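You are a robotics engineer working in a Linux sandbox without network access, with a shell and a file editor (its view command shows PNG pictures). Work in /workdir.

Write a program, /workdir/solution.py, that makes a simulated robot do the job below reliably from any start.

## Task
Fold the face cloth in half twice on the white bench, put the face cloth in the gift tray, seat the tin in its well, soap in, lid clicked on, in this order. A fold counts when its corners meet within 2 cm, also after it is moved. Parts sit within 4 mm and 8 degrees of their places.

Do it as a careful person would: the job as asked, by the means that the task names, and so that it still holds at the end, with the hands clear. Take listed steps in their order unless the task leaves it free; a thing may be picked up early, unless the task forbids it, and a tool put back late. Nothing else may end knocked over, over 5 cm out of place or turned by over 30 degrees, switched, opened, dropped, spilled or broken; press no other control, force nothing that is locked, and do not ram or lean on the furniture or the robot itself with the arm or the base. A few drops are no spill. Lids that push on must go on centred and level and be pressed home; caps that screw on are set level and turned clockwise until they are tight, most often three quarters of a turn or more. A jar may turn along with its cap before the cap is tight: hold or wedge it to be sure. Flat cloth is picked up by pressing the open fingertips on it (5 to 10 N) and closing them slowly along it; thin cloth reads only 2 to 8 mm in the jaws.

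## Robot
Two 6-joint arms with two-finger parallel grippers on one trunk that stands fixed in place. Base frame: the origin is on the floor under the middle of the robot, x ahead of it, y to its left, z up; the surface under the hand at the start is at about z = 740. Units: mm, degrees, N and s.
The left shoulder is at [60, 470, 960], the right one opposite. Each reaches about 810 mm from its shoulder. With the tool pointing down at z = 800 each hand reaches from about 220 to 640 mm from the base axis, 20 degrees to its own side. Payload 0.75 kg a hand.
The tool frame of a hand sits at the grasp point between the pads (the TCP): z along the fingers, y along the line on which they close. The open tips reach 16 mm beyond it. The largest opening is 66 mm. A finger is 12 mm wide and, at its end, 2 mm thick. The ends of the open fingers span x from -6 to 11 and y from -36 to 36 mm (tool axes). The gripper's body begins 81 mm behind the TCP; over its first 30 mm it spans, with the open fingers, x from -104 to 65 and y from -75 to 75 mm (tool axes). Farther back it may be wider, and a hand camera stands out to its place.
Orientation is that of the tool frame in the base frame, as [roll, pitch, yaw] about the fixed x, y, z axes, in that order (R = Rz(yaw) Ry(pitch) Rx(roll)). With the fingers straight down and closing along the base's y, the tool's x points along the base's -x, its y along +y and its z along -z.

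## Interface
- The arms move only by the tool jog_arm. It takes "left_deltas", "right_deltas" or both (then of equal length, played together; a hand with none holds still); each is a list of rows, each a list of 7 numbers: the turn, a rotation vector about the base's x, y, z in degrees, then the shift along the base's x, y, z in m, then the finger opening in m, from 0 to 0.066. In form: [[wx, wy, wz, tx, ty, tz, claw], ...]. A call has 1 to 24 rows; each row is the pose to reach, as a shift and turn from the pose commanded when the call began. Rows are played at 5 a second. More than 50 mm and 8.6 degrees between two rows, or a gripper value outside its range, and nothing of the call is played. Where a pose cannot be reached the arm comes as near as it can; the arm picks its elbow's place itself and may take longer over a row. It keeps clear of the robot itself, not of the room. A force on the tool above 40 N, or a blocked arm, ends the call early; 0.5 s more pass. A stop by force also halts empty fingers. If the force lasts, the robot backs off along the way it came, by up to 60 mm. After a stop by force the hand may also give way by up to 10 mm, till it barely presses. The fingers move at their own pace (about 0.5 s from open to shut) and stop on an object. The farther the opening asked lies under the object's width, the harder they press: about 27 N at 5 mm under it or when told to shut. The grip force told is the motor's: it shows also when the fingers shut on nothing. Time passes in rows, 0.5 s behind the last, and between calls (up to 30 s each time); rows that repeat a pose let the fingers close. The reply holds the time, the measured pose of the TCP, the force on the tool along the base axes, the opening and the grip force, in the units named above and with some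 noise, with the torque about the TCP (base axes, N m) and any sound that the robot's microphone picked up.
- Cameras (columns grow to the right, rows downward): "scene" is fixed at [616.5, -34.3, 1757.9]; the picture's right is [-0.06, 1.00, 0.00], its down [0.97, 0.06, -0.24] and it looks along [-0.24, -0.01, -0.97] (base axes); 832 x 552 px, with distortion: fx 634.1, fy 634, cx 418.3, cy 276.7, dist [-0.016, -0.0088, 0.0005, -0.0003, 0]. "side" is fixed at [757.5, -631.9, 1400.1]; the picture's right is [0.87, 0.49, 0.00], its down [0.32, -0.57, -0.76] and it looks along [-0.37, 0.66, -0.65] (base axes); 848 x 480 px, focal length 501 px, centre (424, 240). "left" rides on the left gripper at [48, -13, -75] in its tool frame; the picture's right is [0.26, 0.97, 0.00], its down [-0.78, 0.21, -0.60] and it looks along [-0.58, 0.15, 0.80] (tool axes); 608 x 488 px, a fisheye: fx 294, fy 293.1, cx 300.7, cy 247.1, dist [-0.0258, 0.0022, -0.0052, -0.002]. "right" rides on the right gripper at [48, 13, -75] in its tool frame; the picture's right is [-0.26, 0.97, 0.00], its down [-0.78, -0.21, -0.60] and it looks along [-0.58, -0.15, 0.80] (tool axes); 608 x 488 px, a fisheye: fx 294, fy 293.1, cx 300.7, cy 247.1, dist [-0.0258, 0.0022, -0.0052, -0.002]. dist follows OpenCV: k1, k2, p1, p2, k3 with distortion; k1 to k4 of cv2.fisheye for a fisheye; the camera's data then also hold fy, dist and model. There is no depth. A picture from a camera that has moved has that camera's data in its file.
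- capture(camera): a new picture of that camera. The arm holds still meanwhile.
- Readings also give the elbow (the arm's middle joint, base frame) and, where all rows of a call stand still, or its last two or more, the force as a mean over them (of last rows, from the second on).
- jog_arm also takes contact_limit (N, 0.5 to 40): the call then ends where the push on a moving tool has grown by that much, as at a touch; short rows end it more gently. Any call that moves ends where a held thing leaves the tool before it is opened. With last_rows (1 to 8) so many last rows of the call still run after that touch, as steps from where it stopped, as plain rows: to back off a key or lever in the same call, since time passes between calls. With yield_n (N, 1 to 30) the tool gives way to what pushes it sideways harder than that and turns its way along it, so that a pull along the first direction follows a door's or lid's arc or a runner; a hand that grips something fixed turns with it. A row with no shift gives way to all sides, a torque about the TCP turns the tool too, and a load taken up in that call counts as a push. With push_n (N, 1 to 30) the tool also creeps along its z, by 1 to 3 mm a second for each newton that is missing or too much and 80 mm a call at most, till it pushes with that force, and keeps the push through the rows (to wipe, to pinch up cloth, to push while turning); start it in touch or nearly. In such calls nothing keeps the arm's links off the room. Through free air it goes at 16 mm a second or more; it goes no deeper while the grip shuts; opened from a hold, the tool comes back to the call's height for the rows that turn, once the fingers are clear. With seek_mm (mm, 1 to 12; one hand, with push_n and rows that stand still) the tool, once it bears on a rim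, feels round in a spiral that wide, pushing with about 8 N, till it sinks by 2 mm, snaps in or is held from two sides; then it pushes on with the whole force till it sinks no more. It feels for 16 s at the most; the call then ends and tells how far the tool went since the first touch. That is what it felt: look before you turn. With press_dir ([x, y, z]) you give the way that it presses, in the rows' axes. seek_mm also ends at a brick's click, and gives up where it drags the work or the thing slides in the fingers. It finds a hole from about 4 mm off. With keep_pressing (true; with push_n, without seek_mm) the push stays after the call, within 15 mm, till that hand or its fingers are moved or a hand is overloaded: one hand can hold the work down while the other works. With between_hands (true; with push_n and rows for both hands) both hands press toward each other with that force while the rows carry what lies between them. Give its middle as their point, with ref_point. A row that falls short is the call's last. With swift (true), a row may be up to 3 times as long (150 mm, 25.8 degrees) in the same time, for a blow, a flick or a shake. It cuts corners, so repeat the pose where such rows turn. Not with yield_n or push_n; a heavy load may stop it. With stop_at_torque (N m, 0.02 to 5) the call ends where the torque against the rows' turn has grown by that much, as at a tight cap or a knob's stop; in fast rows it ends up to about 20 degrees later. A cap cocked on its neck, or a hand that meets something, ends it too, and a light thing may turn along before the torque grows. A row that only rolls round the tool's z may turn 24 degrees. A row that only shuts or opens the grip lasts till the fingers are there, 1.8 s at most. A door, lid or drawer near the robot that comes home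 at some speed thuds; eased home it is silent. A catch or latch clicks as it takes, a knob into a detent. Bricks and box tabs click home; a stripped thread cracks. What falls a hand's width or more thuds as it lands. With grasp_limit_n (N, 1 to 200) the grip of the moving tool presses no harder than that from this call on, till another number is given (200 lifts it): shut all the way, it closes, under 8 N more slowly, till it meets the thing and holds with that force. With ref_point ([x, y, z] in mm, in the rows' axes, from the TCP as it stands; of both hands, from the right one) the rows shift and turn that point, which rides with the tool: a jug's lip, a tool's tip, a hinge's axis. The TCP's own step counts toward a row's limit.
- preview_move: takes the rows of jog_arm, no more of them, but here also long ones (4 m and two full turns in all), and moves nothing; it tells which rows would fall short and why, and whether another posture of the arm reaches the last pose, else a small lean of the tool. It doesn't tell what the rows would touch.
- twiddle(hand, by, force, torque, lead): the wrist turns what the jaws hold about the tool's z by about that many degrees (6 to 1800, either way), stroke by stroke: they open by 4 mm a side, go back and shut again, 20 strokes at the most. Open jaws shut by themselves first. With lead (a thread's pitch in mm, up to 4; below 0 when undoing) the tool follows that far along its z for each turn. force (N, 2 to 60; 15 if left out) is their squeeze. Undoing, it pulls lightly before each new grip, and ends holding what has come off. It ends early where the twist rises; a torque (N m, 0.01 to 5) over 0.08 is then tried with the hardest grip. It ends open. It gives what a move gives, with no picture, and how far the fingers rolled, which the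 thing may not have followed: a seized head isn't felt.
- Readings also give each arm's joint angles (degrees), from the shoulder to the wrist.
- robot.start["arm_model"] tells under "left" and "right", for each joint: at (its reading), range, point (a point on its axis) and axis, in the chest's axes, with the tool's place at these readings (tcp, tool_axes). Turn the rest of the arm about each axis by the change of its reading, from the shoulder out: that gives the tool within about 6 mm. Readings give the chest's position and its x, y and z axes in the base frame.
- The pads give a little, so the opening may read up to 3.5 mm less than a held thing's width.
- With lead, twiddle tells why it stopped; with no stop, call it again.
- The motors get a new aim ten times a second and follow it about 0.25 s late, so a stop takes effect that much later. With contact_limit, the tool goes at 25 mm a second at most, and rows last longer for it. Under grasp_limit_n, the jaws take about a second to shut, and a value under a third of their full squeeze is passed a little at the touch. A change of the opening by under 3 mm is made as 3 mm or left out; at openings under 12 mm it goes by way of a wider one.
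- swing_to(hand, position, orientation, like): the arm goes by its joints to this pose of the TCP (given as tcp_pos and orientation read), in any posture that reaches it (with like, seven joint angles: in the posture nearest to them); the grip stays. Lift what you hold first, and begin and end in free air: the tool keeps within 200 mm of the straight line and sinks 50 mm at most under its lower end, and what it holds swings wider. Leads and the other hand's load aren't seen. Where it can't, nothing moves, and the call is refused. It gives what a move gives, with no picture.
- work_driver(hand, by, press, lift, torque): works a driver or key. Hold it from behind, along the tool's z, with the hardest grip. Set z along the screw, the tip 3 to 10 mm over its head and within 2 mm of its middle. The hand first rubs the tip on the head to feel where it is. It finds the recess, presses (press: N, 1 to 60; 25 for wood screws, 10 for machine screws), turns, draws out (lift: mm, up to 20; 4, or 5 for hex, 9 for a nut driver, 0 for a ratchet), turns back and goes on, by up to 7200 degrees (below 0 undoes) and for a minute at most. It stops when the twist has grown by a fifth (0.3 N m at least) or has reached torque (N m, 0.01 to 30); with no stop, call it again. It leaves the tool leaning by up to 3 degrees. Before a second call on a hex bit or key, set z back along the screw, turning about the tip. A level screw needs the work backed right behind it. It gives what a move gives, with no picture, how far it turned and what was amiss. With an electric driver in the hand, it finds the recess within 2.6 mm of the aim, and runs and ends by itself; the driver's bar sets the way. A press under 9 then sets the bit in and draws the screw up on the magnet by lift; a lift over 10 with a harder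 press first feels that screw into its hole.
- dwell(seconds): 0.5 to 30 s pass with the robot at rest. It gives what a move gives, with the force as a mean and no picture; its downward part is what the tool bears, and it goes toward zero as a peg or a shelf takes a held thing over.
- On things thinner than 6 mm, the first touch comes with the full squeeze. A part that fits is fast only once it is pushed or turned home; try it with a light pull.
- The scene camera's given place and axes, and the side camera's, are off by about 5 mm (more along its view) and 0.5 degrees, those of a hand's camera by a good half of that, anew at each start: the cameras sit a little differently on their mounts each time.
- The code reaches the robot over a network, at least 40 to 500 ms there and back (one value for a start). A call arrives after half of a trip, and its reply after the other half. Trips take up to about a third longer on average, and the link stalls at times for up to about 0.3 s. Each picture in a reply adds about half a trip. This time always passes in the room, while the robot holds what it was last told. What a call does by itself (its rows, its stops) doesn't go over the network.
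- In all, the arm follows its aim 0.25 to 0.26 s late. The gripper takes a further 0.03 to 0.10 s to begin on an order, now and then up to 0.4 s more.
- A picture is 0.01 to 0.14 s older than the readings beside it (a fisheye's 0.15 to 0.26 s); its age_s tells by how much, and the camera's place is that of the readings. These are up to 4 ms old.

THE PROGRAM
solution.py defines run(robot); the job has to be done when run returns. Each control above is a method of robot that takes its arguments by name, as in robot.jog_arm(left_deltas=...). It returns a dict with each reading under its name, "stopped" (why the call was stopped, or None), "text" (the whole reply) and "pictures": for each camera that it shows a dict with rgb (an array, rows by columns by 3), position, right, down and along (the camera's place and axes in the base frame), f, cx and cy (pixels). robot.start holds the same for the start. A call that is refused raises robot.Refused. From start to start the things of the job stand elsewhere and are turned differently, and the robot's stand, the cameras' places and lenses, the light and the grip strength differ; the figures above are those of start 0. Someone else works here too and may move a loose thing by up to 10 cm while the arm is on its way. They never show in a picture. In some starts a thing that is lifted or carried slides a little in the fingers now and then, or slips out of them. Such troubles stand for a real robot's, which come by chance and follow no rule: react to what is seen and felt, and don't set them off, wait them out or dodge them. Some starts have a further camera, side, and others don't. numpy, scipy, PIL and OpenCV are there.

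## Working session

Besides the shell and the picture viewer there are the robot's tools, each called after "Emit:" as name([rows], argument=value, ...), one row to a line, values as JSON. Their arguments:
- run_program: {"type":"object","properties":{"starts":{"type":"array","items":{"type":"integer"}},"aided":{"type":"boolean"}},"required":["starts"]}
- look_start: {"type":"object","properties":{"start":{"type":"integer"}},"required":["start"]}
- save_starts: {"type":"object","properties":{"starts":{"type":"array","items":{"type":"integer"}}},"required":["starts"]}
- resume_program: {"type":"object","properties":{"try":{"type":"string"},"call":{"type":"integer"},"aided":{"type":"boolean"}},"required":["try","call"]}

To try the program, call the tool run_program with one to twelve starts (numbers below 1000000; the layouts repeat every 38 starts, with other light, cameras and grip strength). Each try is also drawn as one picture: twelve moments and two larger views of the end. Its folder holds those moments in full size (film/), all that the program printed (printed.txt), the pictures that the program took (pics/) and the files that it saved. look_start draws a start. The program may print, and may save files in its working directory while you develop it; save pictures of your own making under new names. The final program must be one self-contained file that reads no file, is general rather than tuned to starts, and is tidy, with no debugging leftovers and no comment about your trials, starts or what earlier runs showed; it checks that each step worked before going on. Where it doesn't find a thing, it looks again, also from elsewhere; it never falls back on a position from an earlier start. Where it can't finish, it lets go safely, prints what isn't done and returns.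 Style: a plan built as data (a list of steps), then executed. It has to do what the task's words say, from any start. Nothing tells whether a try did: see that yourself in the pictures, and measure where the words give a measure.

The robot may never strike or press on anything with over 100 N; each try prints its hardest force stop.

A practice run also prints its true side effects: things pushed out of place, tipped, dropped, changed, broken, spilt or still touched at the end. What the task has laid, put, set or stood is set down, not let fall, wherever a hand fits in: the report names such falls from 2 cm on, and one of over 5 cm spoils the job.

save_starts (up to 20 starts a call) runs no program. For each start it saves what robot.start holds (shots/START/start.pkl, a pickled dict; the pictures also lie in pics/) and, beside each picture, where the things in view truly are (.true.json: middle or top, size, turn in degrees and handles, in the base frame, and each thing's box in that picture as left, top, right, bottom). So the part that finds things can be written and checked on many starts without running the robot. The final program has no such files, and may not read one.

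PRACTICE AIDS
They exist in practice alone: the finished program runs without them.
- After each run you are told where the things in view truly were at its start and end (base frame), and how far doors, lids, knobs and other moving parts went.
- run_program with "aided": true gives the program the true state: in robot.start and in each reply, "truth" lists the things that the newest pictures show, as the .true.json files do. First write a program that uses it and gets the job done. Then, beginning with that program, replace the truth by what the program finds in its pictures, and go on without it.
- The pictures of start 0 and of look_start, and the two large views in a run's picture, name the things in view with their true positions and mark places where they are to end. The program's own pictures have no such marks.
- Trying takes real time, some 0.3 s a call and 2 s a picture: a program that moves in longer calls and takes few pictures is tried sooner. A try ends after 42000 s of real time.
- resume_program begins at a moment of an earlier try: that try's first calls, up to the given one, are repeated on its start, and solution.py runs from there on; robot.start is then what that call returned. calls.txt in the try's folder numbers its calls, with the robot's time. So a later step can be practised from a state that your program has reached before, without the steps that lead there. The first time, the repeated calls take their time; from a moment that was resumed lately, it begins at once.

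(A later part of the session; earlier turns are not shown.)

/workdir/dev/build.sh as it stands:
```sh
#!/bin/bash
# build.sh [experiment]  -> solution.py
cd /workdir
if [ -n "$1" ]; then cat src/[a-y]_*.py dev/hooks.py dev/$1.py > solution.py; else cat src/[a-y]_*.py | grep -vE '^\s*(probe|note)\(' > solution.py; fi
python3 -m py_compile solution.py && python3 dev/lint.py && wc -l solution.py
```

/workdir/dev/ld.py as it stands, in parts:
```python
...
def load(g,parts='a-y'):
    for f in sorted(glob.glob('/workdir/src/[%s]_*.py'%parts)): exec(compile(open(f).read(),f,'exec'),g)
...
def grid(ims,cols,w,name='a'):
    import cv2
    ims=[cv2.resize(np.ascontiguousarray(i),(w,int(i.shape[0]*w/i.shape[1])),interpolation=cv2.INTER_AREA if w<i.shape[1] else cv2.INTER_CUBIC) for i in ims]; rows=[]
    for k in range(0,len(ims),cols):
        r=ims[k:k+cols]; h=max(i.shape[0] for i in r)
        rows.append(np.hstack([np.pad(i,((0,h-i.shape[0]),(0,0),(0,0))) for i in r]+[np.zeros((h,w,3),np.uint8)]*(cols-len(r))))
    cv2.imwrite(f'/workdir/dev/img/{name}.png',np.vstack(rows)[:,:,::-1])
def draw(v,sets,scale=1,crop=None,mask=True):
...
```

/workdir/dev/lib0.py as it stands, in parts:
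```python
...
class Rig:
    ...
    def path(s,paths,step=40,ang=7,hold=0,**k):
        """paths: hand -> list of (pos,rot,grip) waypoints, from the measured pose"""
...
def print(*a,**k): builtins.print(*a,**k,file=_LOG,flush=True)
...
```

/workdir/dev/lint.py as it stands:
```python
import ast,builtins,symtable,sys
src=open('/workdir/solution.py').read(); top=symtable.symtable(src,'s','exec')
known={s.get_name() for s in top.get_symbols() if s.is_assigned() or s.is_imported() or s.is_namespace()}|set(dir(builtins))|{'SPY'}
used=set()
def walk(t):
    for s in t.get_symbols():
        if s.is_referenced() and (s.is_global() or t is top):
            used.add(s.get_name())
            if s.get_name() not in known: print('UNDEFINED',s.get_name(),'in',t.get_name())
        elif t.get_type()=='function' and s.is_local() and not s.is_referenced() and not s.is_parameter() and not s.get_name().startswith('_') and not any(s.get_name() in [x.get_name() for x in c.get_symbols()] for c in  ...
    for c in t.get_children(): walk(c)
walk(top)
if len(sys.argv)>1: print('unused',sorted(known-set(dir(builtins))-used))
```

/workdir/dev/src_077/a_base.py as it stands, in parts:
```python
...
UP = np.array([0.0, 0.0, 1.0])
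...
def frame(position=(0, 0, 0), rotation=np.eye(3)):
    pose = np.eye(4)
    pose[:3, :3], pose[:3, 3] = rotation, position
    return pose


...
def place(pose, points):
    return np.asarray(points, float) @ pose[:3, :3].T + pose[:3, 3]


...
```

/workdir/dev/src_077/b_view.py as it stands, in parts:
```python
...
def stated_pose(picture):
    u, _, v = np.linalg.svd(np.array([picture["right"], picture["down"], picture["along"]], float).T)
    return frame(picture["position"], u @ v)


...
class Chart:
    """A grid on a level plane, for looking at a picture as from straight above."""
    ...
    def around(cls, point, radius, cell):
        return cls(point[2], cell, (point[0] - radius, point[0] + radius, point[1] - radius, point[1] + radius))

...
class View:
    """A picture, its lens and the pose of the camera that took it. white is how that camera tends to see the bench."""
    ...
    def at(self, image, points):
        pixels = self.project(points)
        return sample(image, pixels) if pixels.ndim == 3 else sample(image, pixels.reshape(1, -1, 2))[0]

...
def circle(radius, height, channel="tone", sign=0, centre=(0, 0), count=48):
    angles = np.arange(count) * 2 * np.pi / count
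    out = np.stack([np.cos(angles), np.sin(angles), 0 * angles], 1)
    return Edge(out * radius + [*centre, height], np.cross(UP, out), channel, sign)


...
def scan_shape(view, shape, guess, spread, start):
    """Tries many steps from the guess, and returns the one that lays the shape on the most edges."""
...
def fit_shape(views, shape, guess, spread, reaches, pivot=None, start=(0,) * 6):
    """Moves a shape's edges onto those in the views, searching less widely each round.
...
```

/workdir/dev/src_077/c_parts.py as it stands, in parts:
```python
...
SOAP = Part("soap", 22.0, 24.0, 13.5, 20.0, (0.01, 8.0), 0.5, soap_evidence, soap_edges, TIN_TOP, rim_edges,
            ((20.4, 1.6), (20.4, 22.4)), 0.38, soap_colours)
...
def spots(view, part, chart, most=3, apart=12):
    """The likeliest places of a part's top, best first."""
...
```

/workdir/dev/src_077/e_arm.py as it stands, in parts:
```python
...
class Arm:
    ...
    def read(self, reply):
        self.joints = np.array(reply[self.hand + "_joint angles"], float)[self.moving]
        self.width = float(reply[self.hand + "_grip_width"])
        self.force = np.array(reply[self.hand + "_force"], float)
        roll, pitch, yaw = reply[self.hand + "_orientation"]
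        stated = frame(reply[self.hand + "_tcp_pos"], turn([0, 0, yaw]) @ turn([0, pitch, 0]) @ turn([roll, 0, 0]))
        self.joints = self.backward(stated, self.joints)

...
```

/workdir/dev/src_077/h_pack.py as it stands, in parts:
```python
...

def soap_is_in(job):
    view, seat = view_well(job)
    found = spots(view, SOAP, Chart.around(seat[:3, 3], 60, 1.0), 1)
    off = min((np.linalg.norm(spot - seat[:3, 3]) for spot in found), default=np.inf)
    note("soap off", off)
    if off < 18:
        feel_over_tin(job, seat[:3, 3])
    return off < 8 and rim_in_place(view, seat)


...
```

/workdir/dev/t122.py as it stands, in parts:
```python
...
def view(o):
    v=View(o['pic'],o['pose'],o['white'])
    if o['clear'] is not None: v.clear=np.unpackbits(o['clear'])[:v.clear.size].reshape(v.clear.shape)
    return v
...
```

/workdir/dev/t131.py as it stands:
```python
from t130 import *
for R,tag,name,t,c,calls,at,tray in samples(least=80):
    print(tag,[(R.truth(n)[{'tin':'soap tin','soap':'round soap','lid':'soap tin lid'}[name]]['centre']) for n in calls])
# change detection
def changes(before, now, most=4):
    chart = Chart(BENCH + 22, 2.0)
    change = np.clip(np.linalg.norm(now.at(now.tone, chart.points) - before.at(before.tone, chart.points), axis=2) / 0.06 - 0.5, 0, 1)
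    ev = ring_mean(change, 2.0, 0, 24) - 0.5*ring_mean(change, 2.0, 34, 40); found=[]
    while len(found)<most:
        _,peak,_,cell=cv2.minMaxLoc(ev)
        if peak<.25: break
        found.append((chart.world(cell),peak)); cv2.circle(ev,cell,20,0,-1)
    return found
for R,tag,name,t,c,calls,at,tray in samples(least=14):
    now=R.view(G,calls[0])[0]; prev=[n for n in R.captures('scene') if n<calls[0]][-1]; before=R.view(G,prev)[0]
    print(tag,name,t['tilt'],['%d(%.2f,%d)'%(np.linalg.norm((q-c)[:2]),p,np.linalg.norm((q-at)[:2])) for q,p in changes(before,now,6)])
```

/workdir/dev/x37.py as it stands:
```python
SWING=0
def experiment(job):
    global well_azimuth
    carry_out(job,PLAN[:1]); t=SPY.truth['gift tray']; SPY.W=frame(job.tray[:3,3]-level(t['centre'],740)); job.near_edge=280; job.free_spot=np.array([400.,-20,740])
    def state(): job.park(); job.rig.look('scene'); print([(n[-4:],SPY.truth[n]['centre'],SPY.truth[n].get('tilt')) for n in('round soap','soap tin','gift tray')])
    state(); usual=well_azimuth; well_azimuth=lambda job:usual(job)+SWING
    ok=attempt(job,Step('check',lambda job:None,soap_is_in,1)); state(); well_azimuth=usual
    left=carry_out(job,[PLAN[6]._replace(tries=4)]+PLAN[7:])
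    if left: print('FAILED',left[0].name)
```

```bash
cd /workdir; cat dev/ld.py | head -60; sed -n 1,200p src/b_view.py
```

```text
import glob,pickle,json,sys,time
import numpy as np
np.set_printoptions(precision=2,suppress=True,linewidth=200)
def load(g,parts='a-y'):
    for f in sorted(glob.glob('/workdir/src/[%s]_*.py'%parts)): exec(compile(open(f).read(),f,'exec'),g)
def start(i): return pickle.load(open(f'/workdir/shots/{i}/start.pkl','rb'))
def truth(i):
    out={}
    for c in('scene','left','right','side'):
        for t in json.load(open(f'/workdir/shots/{i}/pics/000_{c}.true.json'))['things']:
            if 'centre' in t or t['name']=='white bench': out.setdefault(t['name'],t)
    return out
def grid(ims,cols,w,name='a'):
    import cv2
    ims=[cv2.resize(np.ascontiguousarray(i),(w,int(i.shape[0]*w/i.shape[1])),interpolation=cv2.INTER_AREA if w<i.shape[1] else cv2.INTER_CUBIC) for i in ims]; rows=[]
    for k in range(0,len(ims),cols):
        r=ims[k:k+cols]; h=max(i.shape[0] for i in r)
        rows.append(np.hstack([np.pad(i,((0,h-i.shape[0]),(0,0),(0,0))) for i in r]+[np.zeros((h,w,3),np.uint8)]*(cols-len(r))))
    cv2.imwrite(f'/workdir/dev/img/{name}.png',np.vstack(rows)[:,:,::-1])
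def draw(v,sets,scale=1,crop=None,mask=True):
    import cv2
    im=v.rgb.copy()
    if mask: im[v.clear==0]=im[v.clear==0]*0.6+[70,0,70]
    im=cv2.resize(im.astype(np.uint8),None,fx=scale,fy=scale,interpolation=cv2.INTER_CUBIC)
    for P,col in sets:
        for p in v.project(P).reshape(-1,3-1): cv2.circle(im,(int(round((p[0]+.5)*scale-.5)),int(round((p[1]+.5)*scale-.5))),1,col,-1)
    if crop is not None:
        c=v.project(crop[0])*scale; r=crop[1]*scale; im=np.pad(im,((r,r),(r,r),(0,0))); im=im[int(c[1]):int(c[1])+2*r,int(c[0]):int(c[0])+2*r]
    return im
class Replay:
    class Refused(Exception): pass
    def __init__(s,run):
        import cv2,re
        s.dir='/workdir/runs/'+run; s.d=pickle.load(open(s.dir+'/log.pkl','rb')); s.log=s.d['log']; s.n=0
        s.start=s.d.get('start') or start(int(re.search(r'start(\d+)',run).group(1)))
        for c,p in s.start['pictures'].items():
            if 'rgb' not in p: p['rgb']=s.rgb(0,c) 
    def rgb(s,n,c):
        import cv2
        fs=[f for f in sorted(glob.glob(s.dir+'/pics/*.png')) if '/000_' not in f]
        f=fs[s.captures().index(n)] if n else f'{s.dir}/pics/000_{c}.png'; assert c in f.split('/')[-1]
        return cv2.imread(f)[:,:,::-1].copy() if __import__('os').path.exists(f) else np.zeros((8,8,3),np.uint8)
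    def reply(s,n):
        r=dict(s.log[n-1][2]); r['pictures']={c:{**p,'rgb':s.rgb(n,c)} for c,p in r.get('pictures',{}).items()}; return r
    def __getattr__(s,name):
        def call(**k):
            s.n+=1; assert s.log[s.n-1][0]==name,(s.n,name,s.log[s.n-1][0]); return s.reply(s.n)
        return call
    def truth(s,n):
        out={}
        for r in [s.start]+[e[2] for e in s.log[:n]]:
            tr=r.get('truth')
            if isinstance(tr,dict): tr=tr['things']
            for t in tr or []:
                if 'centre' in t or t['name']=='white bench': out[t['name']]=t
        return out
    def captures(s,cam=None): return [i+1 for i,e in enumerate(s.log) if e[0]=='capture' and cam in (None,e[1]['camera'])]
    def view(s,G,n):
        """calibrated view of call n, and the rig at that time"""
        rig=G['Rig'](s); rig.fixed=s.d['fixed']


# ---------------------------------------------------------------- pictures

def stated_pose(picture):
    u, _, v = np.linalg.svd(np.array([picture["right"], picture["down"], picture["along"]], float).T)
    return frame(picture["position"], u @ v)


def sample(image, pixels):
    """Image values at fractional pixels, given as an array of rows x columns x 2."""
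    return cv2.remap(image, pixels.astype(np.float32), None, cv2.INTER_LINEAR, borderMode=cv2.BORDER_CONSTANT)


class Chart:
    """A grid on a level plane, for looking at a picture as from straight above."""

    def __init__(self, height, cell, area=WORK_AREA):
        self.cell, self.origin = cell, np.array([area[0], area[2], height])
        x, y = np.meshgrid(np.arange(area[0], area[1], cell), np.arange(area[2], area[3], cell))
        self.points = np.dstack([x, y, np.full_like(x, height)]).astype(float)

    @classmethod
    def around(cls, point, radius, cell):
        return cls(point[2], cell, (point[0] - radius, point[0] + radius, point[1] - radius, point[1] + radius))

    def world(self, cells):
        cells = np.asarray(cells, float)
        return self.origin + self.cell * np.concatenate([cells, 0 * cells[..., :1]], -1)


class View:
    """A picture, its lens and the pose of the camera that took it. white is how that camera tends to see the bench."""

    def __init__(self, picture, pose, white=None):
        self.pose = pose
        self.focal = np.array([picture["f"], picture.get("fy", picture["f"])], float)
        self.centre = np.array([picture["cx"], picture["cy"]], float)
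        self.fisheye = picture.get("model") == "fisheye"
        self.dist = np.array(picture.get("dist", [0.0] * 5), float)
        self.rgb = cv2.GaussianBlur(np.asarray(picture["rgb"], np.float32)[..., :3], (0, 0), 0.7)
        self.clear = np.zeros(self.rgb.shape[:2], np.uint8)
        self.clear[2:-2, 2:-2] = 1
        if self.fisheye:
            rows, columns = np.indices(self.clear.shape)
            self.clear[np.hypot(columns - self.centre[0], rows - self.centre[1]) > self.focal[0]] = 0
        self.white = self.bench_colour(white)
        red, green, blue = np.moveaxis((self.rgb + 6) / self.white, 2, 0)
        self.warm = (red - blue) / (red + blue)
        self.teal = (green - red) / (green + red)
        self.yellow = (green - blue) / (green + blue)
        self.light = (red + green + blue) / 3
        self.tone = np.sqrt(np.dstack([red, green, blue]))
        self.brown, self.gold, self.green = red - blue, green - blue, green - red
        self.shade = np.sqrt(self.light)
        self.dim = np.minimum(self.rgb.max(2), 110) / 400

    def bench_colour(self, white):
        usual, purity = (np.full(3, 180.0, np.float32), 0.6) if white is None else (white, 0.88)
        colours = sample(self.rgb, self.project(Chart(BENCH, 8.0).points)).reshape(-1, 3) + 6
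        shares = colours / usual
        colours = colours[shares.min(1) > np.maximum(purity * shares.max(1), 0.45)]
        if len(colours) < 50:
            return usual
        brightness = colours.sum(1)
        return np.median(colours[brightness >= np.median(brightness)], 0)

    def posed(self, pose):
        view = copy.copy(self)
        view.pose = pose
        return view

    def project(self, points):
        x, y, z = np.moveaxis((np.asarray(points, float) - self.pose[:3, 3]) @ self.pose[:3, :3], -1, 0)
        k = self.dist
        if self.fisheye:
            radius = np.hypot(x, y) + 1e-9
            angle = np.minimum(np.arctan2(radius, z), 1.4)
            a = angle ** 2
            gain = angle * (1 + a * (k[0] + a * (k[1] + a * (k[2] + a * k[3])))) / radius
            x, y = x * gain, y * gain
        else:
            x, y = x / np.maximum(z, 1.0), y / np.maximum(z, 1.0)
            a = x * x + y * y
            b = np.minimum(a, 1.5)
            gain = 1 + b * (k[0] + b * (k[1] + b * k[4]))
            x, y = (x * gain + 2 * k[2] * x * y + k[3] * (a + 2 * x * x),
                    y * gain + 2 * k[3] * x * y + k[2] * (a + 2 * y * y))
        return np.stack([x, y], -1) * self.focal + self.centre

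    def hide(self, corners):
        """Marks what the convex body with these corners covers."""
        pixels = self.project(corners[:, None] + np.linspace(0, 1, 3)[:, None, None, None] * (corners - corners[:, None]))
        cv2.fillConvexPoly(self.clear, cv2.convexHull(pixels.reshape(-1, 2).round().astype(np.int32)), 0)

    def at(self, image, points):
        pixels = self.project(points)
        return sample(image, pixels) if pixels.ndim == 3 else sample(image, pixels.reshape(1, -1, 2))[0]

    def sees(self, points):
        return self.at(self.clear, points) > 0

    def across(self, edge, offsets):
        """Pixels and normals of an edge, and the picture's slope at these offsets from it."""
        pixels = self.project(edge.points)
        along = unit(self.project(edge.points + 0.1 * edge.tangents) - pixels + 1e-12)
        normals = along[:, ::-1] * [-1, 1]
        section = pixels[:, None] + normals[:, None] * offsets[:, None]
        profile = np.mean([sample(getattr(self, edge.channel), section + along[:, None] * k) for k in (-1.5, 0, 1.5)], 0)
        slope = np.gradient(profile, offsets, axis=1)
        if slope.ndim == 3:
            return pixels, normals, np.linalg.norm(slope, axis=2)
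        return pixels, normals, edge.sign * slope if edge.sign else np.abs(slope)

    def match(self, edge, reach):
        """For each point of an edge, the strongest slope within reach: its pixel, normal and whether there is one."""
        offsets = np.arange(-reach - 1, reach + 1.1, 0.5)
        pixels, normals, slope = self.across(edge, offsets)
        inner = slope[:, 1:-1]
        peaks = inner * (inner >= slope[:, :-2]) * (inner >= slope[:, 2:])
        best = 1 + np.argmax(peaks * (1 - 0.6 * (offsets[1:-1] / (reach + 1)) ** 2), 1)
        before, top, after = (slope[np.arange(len(best)), best + k] for k in (-1, 0, 1))
        offset = offsets[best] + 0.25 * np.clip((before - after) / np.minimum(before - 2 * top + after, -1e-9), -1, 1)
        found = pixels + normals * offset[:, None]
        good = (top > EDGE_SLOPE) & (top >= np.maximum(before, after)) & (np.abs(offset) < reach)
        return found, normals, good & (sample(self.clear, found[None])[0] > 0)


# An edge shows in one channel of a view, as a rise (sign 1) or fall (-1) toward its right, or either way (0).
Edge = namedtuple("Edge", "points tangents channel sign")
Fit = namedtuple("Fit", "pose support seen")


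def line(start, end, count, channel="tone", sign=0):
    start, end = np.array(start, float), np.array(end, float)
    return Edge(np.linspace(start, end, count), np.tile(unit(end - start), (count, 1)), channel, sign)


def circle(radius, height, channel="tone", sign=0, centre=(0, 0), count=48):
    angles = np.arange(count) * 2 * np.pi / count
    out = np.stack([np.cos(angles), np.sin(angles), 0 * angles], 1)
    return Edge(out * radius + [*centre, height], np.cross(UP, out), channel, sign)


def posed_edges(view, shape, pose):
    """The shape's edges that show in the view, each in the shape's frame and in the world."""
    return [(edge, edge._replace(points=place(pose, edge.points), tangents=edge.tangents @ pose[:3, :3].T))
            for edge in shape(place(inverse(pose), view.pose[:3, 3]))]


def scan_shape(view, shape, guess, spread, start):
    """Tries many steps from the guess, and returns the one that lays the shape on the most edges."""
    offsets, rows, motions = np.arange(-60.0, 61.0), [], []
    for edge, posed in posed_edges(view, shape, nudged(guess, start)):
        pixels, normals, slope = view.across(posed, offsets)
        free = sample(view.clear, pixels[:, None] + normals[:, None] * offsets[:, None])
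        rows.append(np.maximum(slope, 0) / (np.abs(slope) + 2 * EDGE_SLOPE) * free)
        motions.append([((view.project(place(nudged(guess, start + dx), edge.points)) - pixels) * normals).sum(1) / 0.01
                        for dx in np.eye(6) * 0.01])
    table, motion = np.vstack(rows).astype(np.float32), np.hstack(motions)
    random = np.random.default_rng(0)
    steps = random.normal(size=(6000, 6)) * spread
    for blur, scatter in ((2.0, 0.3), (1.5, 0.15), (1.0, 0.07), (0.7, 0.0)):
        columns = np.clip(np.rint((steps - start) @ motion).astype(int) + 60, 0, 120)
        score = cv2.GaussianBlur(table, (13, 1), blur)[np.arange(len(table)), columns].mean(1)
        best = steps[np.argsort(0.004 * ((steps / spread) ** 2).sum(1) - score)[:60]]
        steps = np.repeat(best, 60, 0) + random.normal(size=(3600, 6)) * spread * scatter
    return best[0]


def fit_shape(views, shape, guess, spread, reaches, pivot=None, start=(0,) * 6):
    """Moves a shape's edges onto those in the views, searching less widely each round.

    shape(eye) lists the edges that show from an eye in the shape's frame. In the result, support is
    the share of the points in sight that lie on an edge, and seen is the share that is in sight.
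    """
    x = np.array(start, float)
    for reach in reaches:
        pose, matches, in_sight, total = nudged(guess, x, pivot), [], 0, 0
        for view in views:
            parts = []
            for edge, posed in posed_edges(view, shape, pose):
                found, normals, good = view.match(posed, reach)
                visible = view.sees(posed.points)
                parts.append(np.hstack([edge.points, found, normals])[good & visible])
                in_sight, total = in_sight + visible.sum(), total + len(visible)
            matches.append((view, *np.hsplit(np.vstack(parts), [3, 5])))

        def misfit(step):
            trial = nudged(guess, step, pivot)
            return np.concatenate([((view.project(place(trial, points)) - found) * normals).sum(1)
                                   for view, points, found, normals in matches])

        x = solve(misfit, x, spread, max(reach / 5, 0.6), rounds=3)
    return Fit(nudged(guess, x, pivot), np.sum(np.abs(misfit(x)) < 0.8) / max(in_sight, 1), in_sight / total)


# ---------------------------------------------------------------- the fingers

def finger_edges(_eye):
```

```bash
cd /workdir; cat > dev/t130.py <<'E'
import sys,re,os; sys.path.insert(0,'/workdir/dev')
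from ld import *
def note(*a): pass
def probe(*a): pass
load(globals())
from multiprocessing import Pool
def pic(f):
    d=json.load(open(f[:-3]+'json')); d['rgb']=cv2.imread(f)[:,:,::-1].copy(); return d
WELL={**{'069_start%d'%k:v for k,v in {261:(570,183),262:(545,98),263:(600,134),264:(562,109),265:(557,34),266:(555,101),267:(530,59),268:(546,188),269:(546,89),270:(562,199),271:(624,178)}.items()},
 **{'077_start%d'%k:v for k,v in {272:(569,85),273:(544,81),274:(577,79),275:(516,207),276:(569,91),277:(565,96),278:(567,148),279:(520,197),280:(634,182),281:(582,102),282:(548,86),283:(528,46)}.items()},
 **{'07%d_start260'%k:(584,204) for k in range(1,7)}}
def work(run):
    out=[]; w=np.array([*WELL[run],773.])
    fs=sorted(glob.glob('/workdir/runs/%s/pics/*_left.png'%run)); white=None
    for f in fs:
        d=json.load(open(f[:-3]+'json')); p=stated_pose(d); tips=place(p,(0,0,0))
        if white is None: white=View(pic(f),p).white
        if not(880<p[2,3]<915 and 40<np.linalg.norm(p[:2,3]-w[:2])<95): continue
        v=View(pic(f),p,white); s=spots(v,SOAP,Chart.around(w,60,1.0),1)
        if not s or np.linalg.norm(s[0]-w)>20: continue
        g=frame(s[0]); sp=np.array([5,5,5,3,3,.01]); st=scan_shape(v,rim_edges,g,sp,np.zeros(6)); fit=fit_shape([v],rim_edges,g,sp,(3,2,2),start=st)
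        if fit.support<0.5: continue
        seat=fit.pose; s=spots(v,SOAP,Chart.around(seat[:3,3],60,1.0),1)[0]
        feats=[]
        for c in (seat[:3,3],s):
          for r in (13,15,17):
            ring=v.at(v.gold,c-UP+circle(r,0).points); mid=np.median(v.at(v.gold,c-UP+circle(7,0).points)); feats.append(ring.min()/mid)
        def top(eye): return [circle(SOAP.radius-1.6,-2.6,"gold",-1)]
        t=fit_shape([v],top,seat,[2,2,0.5,.01,.01,.01],(6,4,3,2))
        out.append((run,os.path.basename(f)[:3],fit.support,np.linalg.norm(s-seat[:3,3]),feats,t.support,draw(v,[(place(t.pose,top(0)[0].points),(255,0,0))],2,(seat[:3,3],75),False)))
    return out
R=sum(Pool(8).map(work,sorted(WELL)),[])
ims=[]
for r in R:
    print(r[0],r[1],'rim %.2f off %.1f'%r[2:4],np.array(r[4]),'top %.2f'%r[5]); im=np.ascontiguousarray(r[6]); cv2.putText(im,r[0][:3]+r[0][-4:]+' '+r[1],(4,24),0,.9,(255,255,255),2); ims.append(im)
grid(ims,10,140)
E
python3 dev/t130.py
```

```text
069_start261 156 rim 0.99 off 4.0 [0.91 0.84 0.71 0.89 0.85 0.62] top 0.56
069_start262 161 rim 1.00 off 4.1 [0.89 0.83 0.8  0.92 0.74 0.6 ] top 0.54
069_start263 182 rim 0.99 off 4.0 [0.91 0.89 0.82 0.82 0.66 0.51] top 0.42
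069_start264 220 rim 0.94 off 4.5 [0.79 0.78 0.77 0.79 0.65 0.46] top 0.46
069_start265 154 rim 0.96 off 3.6 [0.82 0.8  0.67 0.85 0.84 0.76] top 0.48
069_start266 151 rim 0.98 off 2.8 [0.82 0.79 0.73 0.85 0.83 0.79] top 0.48
069_start267 185 rim 0.93 off 3.6 [0.86 0.81 0.67 0.84 0.84 0.66] top 0.46
069_start268 174 rim 0.94 off 4.1 [0.81 0.83 0.75 0.85 0.75 0.6 ] top 0.58
069_start269 156 rim 1.00 off 5.1 [0.89 0.85 0.72 0.68 0.6  0.32] top 0.44
069_start270 163 rim 0.97 off 2.2 [0.92 0.86 0.77 0.91 0.79 0.67] top 0.46
069_start271 191 rim 0.90 off 4.1 [0.88 0.81 0.8  0.86 0.71 0.61] top 0.58
072_start260 184 rim 0.77 off 6.7 [0.31 0.18 0.15 0.72 0.58 0.4 ] top 0.08
072_start260 195 rim 0.64 off 8.6 [0.38 0.32 0.23 0.82 0.76 0.68] top 0.17
072_start260 208 rim 0.86 off 5.8 [0.26 0.14 0.08 0.71 0.55 0.35] top 0.12
072_start260 234 rim 0.79 off 7.6 [0.31 0.23 0.16 0.7  0.62 0.47] top 0.17
072_start260 252 rim 0.73 off 6.4 [0.5  0.35 0.28 0.81 0.76 0.69] top 0.21
072_start260 262 rim 0.78 off 6.7 [0.3  0.19 0.13 0.76 0.63 0.43] top 0.31
072_start260 279 rim 0.69 off 7.2 [0.37 0.27 0.19 0.75 0.71 0.6 ] top 0.17
072_start260 289 rim 0.74 off 7.6 [0.31 0.21 0.17 0.68 0.59 0.43] top 0.10
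072_start260 308 rim 0.59 off 8.6 [0.31 0.24 0.16 0.78 0.72 0.63] top 0.21
072_start260 318 rim 0.78 off 6.7 [0.27 0.15 0.13 0.75 0.6  0.37] top 0.25
072_start260 393 rim 0.93 off 4.1 [0.83 0.8  0.76 0.86 0.71 0.57] top 0.46
077_start272 158 rim 0.97 off 4.0 [0.85 0.81 0.74 0.88 0.73 0.62] top 0.42
077_start273 164 rim 0.98 off 3.2 [0.91 0.84 0.82 0.93 0.87 0.69] top 0.40
077_start274 180 rim 0.97 off 2.8 [0.87 0.83 0.77 0.91 0.88 0.72] top 0.52
077_start275 150 rim 0.99 off 3.2 [0.9  0.9  0.85 0.92 0.79 0.66] top 0.35
077_start276 153 rim 0.73 off 3.6 [0.89 0.87 0.83 0.89 0.7  0.62] top 0.35
077_start277 154 rim 0.94 off 5.0 [0.89 0.83 0.76 0.82 0.63 0.47] top 0.42
077_start278 153 rim 0.89 off 2.8 [0.88 0.82 0.77 0.9  0.88 0.7 ] top 0.40
077_start279 148 rim 0.92 off 4.2 [0.87 0.82 0.71 0.89 0.83 0.67] top 0.35
077_start280 151 rim 0.98 off 3.2 [0.93 0.88 0.76 0.93 0.9  0.68] top 0.38
077_start281 158 rim 0.99 off 3.2 [0.86 0.85 0.75 0.88 0.87 0.71] top 0.44
077_start282 161 rim 0.95 off 4.1 [0.92 0.83 0.77 0.9  0.73 0.6 ] top 0.48
077_start283 187 rim 0.75 off 3.2 [0.85 0.8  0.73 0.87 0.78 0.68] top 0.40
```

```bash
cd /workdir; python3 - <<'E'
s=open('dev/t130.py').read()
a=s.index('WELL='); b=s.index('def work')
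s=s[:a]+"WELL={r:(584,204) for r in ['069_start260']+['07%d_start260'%k for k in (1,3,4,5,6)]}\n"+s[b:]
s=s.replace("if not(880<p[2,3]<915 and 40<np.linalg.norm(p[:2,3]-w[:2])<95): continue","if not(875<p[2,3]<925 and 30<np.linalg.norm(p[:2,3]-w[:2])<110): continue")
s=s.replace("np.linalg.norm(s[0]-w)>20","np.linalg.norm(s[0]-w)>35").replace("fit.support<0.5","fit.support<0.3").replace("sp=np.array([5,5,5,3,3,.01])","sp=np.array([7,7,9,3,3,.01])").replace("grid(ims,10,140)","grid(ims,7,190)")
open('dev/t131.py','w').write(s)
E
python3 dev/t131.py
```

```text
069_start260 150 rim 0.83 off 2.2 [0.7  0.54 0.37 0.54 0.39 0.29] top 0.25
069_start260 192 rim 0.97 off 4.5 [0.61 0.34 0.18 0.85 0.69 0.44] top 0.35
069_start260 196 rim 0.89 off 2.8 [0.65 0.45 0.34 0.44 0.33 0.21] top 0.38
069_start260 247 rim 0.78 off 6.4 [0.52 0.36 0.23 0.83 0.73 0.62] top 0.27
071_start260 158 rim 0.82 off 2.0 [0.7  0.53 0.38 0.53 0.39 0.26] top 0.27
071_start260 172 rim 0.88 off 2.2 [0.73 0.52 0.36 0.53 0.38 0.24] top 0.17
071_start260 188 rim 0.63 off 8.2 [0.54 0.43 0.32 0.9  0.88 0.8 ] top 0.21
071_start260 192 rim 0.72 off 8.2 [0.5  0.35 0.22 0.9  0.87 0.77] top 0.15
071_start260 197 rim 0.73 off 8.2 [0.49 0.37 0.24 0.92 0.87 0.81] top 0.17
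073_start260 159 rim 0.81 off 2.0 [0.7  0.54 0.38 0.54 0.38 0.25] top 0.27
073_start260 173 rim 0.87 off 2.2 [0.7  0.5  0.34 0.61 0.41 0.28] top 0.25
074_start260 159 rim 0.82 off 2.0 [0.7  0.54 0.38 0.54 0.38 0.25] top 0.27
074_start260 173 rim 0.86 off 2.2 [0.7  0.5  0.36 0.51 0.36 0.24] top 0.27
075_start260 159 rim 0.81 off 2.0 [0.7  0.54 0.38 0.54 0.38 0.25] top 0.27
075_start260 173 rim 0.87 off 2.2 [0.72 0.53 0.38 0.53 0.38 0.26] top 0.23
076_start260 159 rim 0.82 off 2.0 [0.7  0.54 0.38 0.54 0.38 0.25] top 0.27
076_start260 173 rim 0.89 off 2.2 [0.73 0.54 0.36 0.55 0.35 0.22] top 0.25
```

```bash
cd /workdir; python3 - <<'E'
p='src/h_pack.py'; s=open(p).read()
s=s.replace('''def soap_is_in(job):
''','''def shows_flat_face(view, mouth):
    """A soap that stands on its edge leaves some of the tin's mouth dark."""
    outer, inner = (view.at(view.gold, mouth + circle(radius, -1).points) for radius in (16, 7))
    note("evenness", outer.min() / np.median(inner))
    return outer.min() > 0.56 * np.median(inner)


def soap_is_in(job):
''')
s=s.replace('''    if off < 18:
        feel_over_tin''','''    if off < 18 and not shows_flat_face(view, seat[:3, 3]):
        feel_over_tin''')
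open(p,'w').write(s)
E
sed -i 's/left=carry_out(job,\[PLAN\[6\]._replace(tries=4)\]+PLAN\[7:\])/left=carry_out(job,[PLAN[6]._replace(tries=2)]+PLAN[7:])/' dev/x37.py; dev/rbuild3.sh x37 260
```

```text
2049 solution.py
```

Emit:
resume_program(try="069_start260", call=124, aided=true)

```text
start 260: the program ran to its end; ended at 453 s after 92 calls; force stops 0; side effects: none; picture: runs/078_start260/film.png
truly, at the start (base frame, mm): face cloth middle [486.0, -108.0, 743.0], its own corners [[303.0, 17.0, 743.0], [360.0, -280.0, 743.0], [660.0, -227.0, 743.0], [601.0, 69.0, 743.0]], 100% lying open; white bench top [680.0, 290.0, 740.0], turned -90.0 degrees; gift tray top [587.0, 353.0, 745.0], turned -91.0 degrees; gift tray middle [587.0, 315.0, 754.0], turned -91.0 degrees; soap tin middle [312.0, 419.0, 758.0], turned -103.0 degrees; round soap middle [366.0, 305.0, 758.0], turned 90.0 degrees; soap tin lid middle [344.0, 152.0, 750.0], turned 108.0 degrees; tin board middle [366.0, 305.0, 743.0], turned -90.0 degrees
truly, at the end (base frame, mm): face cloth middle [588.0, 352.0, 758.0], its own corners [[519.0, 425.0, 757.0], [513.0, 410.0, 760.0], [525.0, 411.0, 771.0], [520.0, 422.0, 748.0]], 28% lying open; white bench top [680.0, 290.0, 740.0], turned -90.0 degrees; gift tray top [587.0, 354.0, 745.0], turned -91.0 degrees; gift tray middle [586.0, 316.0, 754.0], turned -91.0 degrees; soap tin middle [583.0, 204.0, 759.0], turned 165.0 degrees; round soap middle [385.0, -18.0, 726.0], turned 168.0 degrees; soap tin lid middle [344.0, 152.0, 750.0], turned 108.0 degrees; tin board middle [366.0, 305.0, 743.0], turned -90.0 degrees
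[('soap', [581.0, 205.0, 769.0], 94), (' tin', [584.0, 204.0, 759.0], 0), ('tray', [587.0, 316.0, 754.0], 0)]
check: move stopped: stopped in row 5 (left hand): the held thing left the tool; the commanded pose is now the measured one
check: not achieved in this attempt
[('soap', [581.0, 204.0, 769.0], 94), (' tin', [583.0, 204.0, 759.0], 0), ('tray', [587.0, 316.0, 754.0], 0)]
put the soap in the tin: the soap was missed
put the soap in the tin: the soap stood on its edge in the tin and has been taken out
put the soap in the tin: not achieved in this attempt
put the soap in the tin: the soap had tumbled and has been set down
put the soap in the tin: not achieved in this attempt
FAILED put the soap in the tin
```

```bash
cd /workdir; grep -E "evenness" runs/078_start260/out.txt; dev/build.sh && python3 dev/m11.py 0 14 2>&1 | tail -3 | cut -c1-200; dev/build.sh; cp solution.py dev/sol_079.py; rm -rf dev/src_079; cp -r src dev/src_079; grep -nE "probe|note\(|SPY|truth|pickle|open\(" solution.py; diff dev/sol_077.py solution.py
```

```text
evenness 0.43710205
evenness 0.2995279
1915 solution.py
0:425,22  14:474,86  
1915 solution.py
1816a1817,1822
> def shows_flat_face(view, mouth):
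>     """A soap that stands on its edge leaves some of the tin's mouth dark."""
>     outer, inner = (view.at(view.gold, mouth + circle(radius, -1).points) for radius in (16, 7))
>     return outer.min() > 0.56 * np.median(inner)
> 
> 
1821c1827
<     if off < 18:
---
>     if off < 18 and not shows_flat_face(view, seat[:3, 3]):
```

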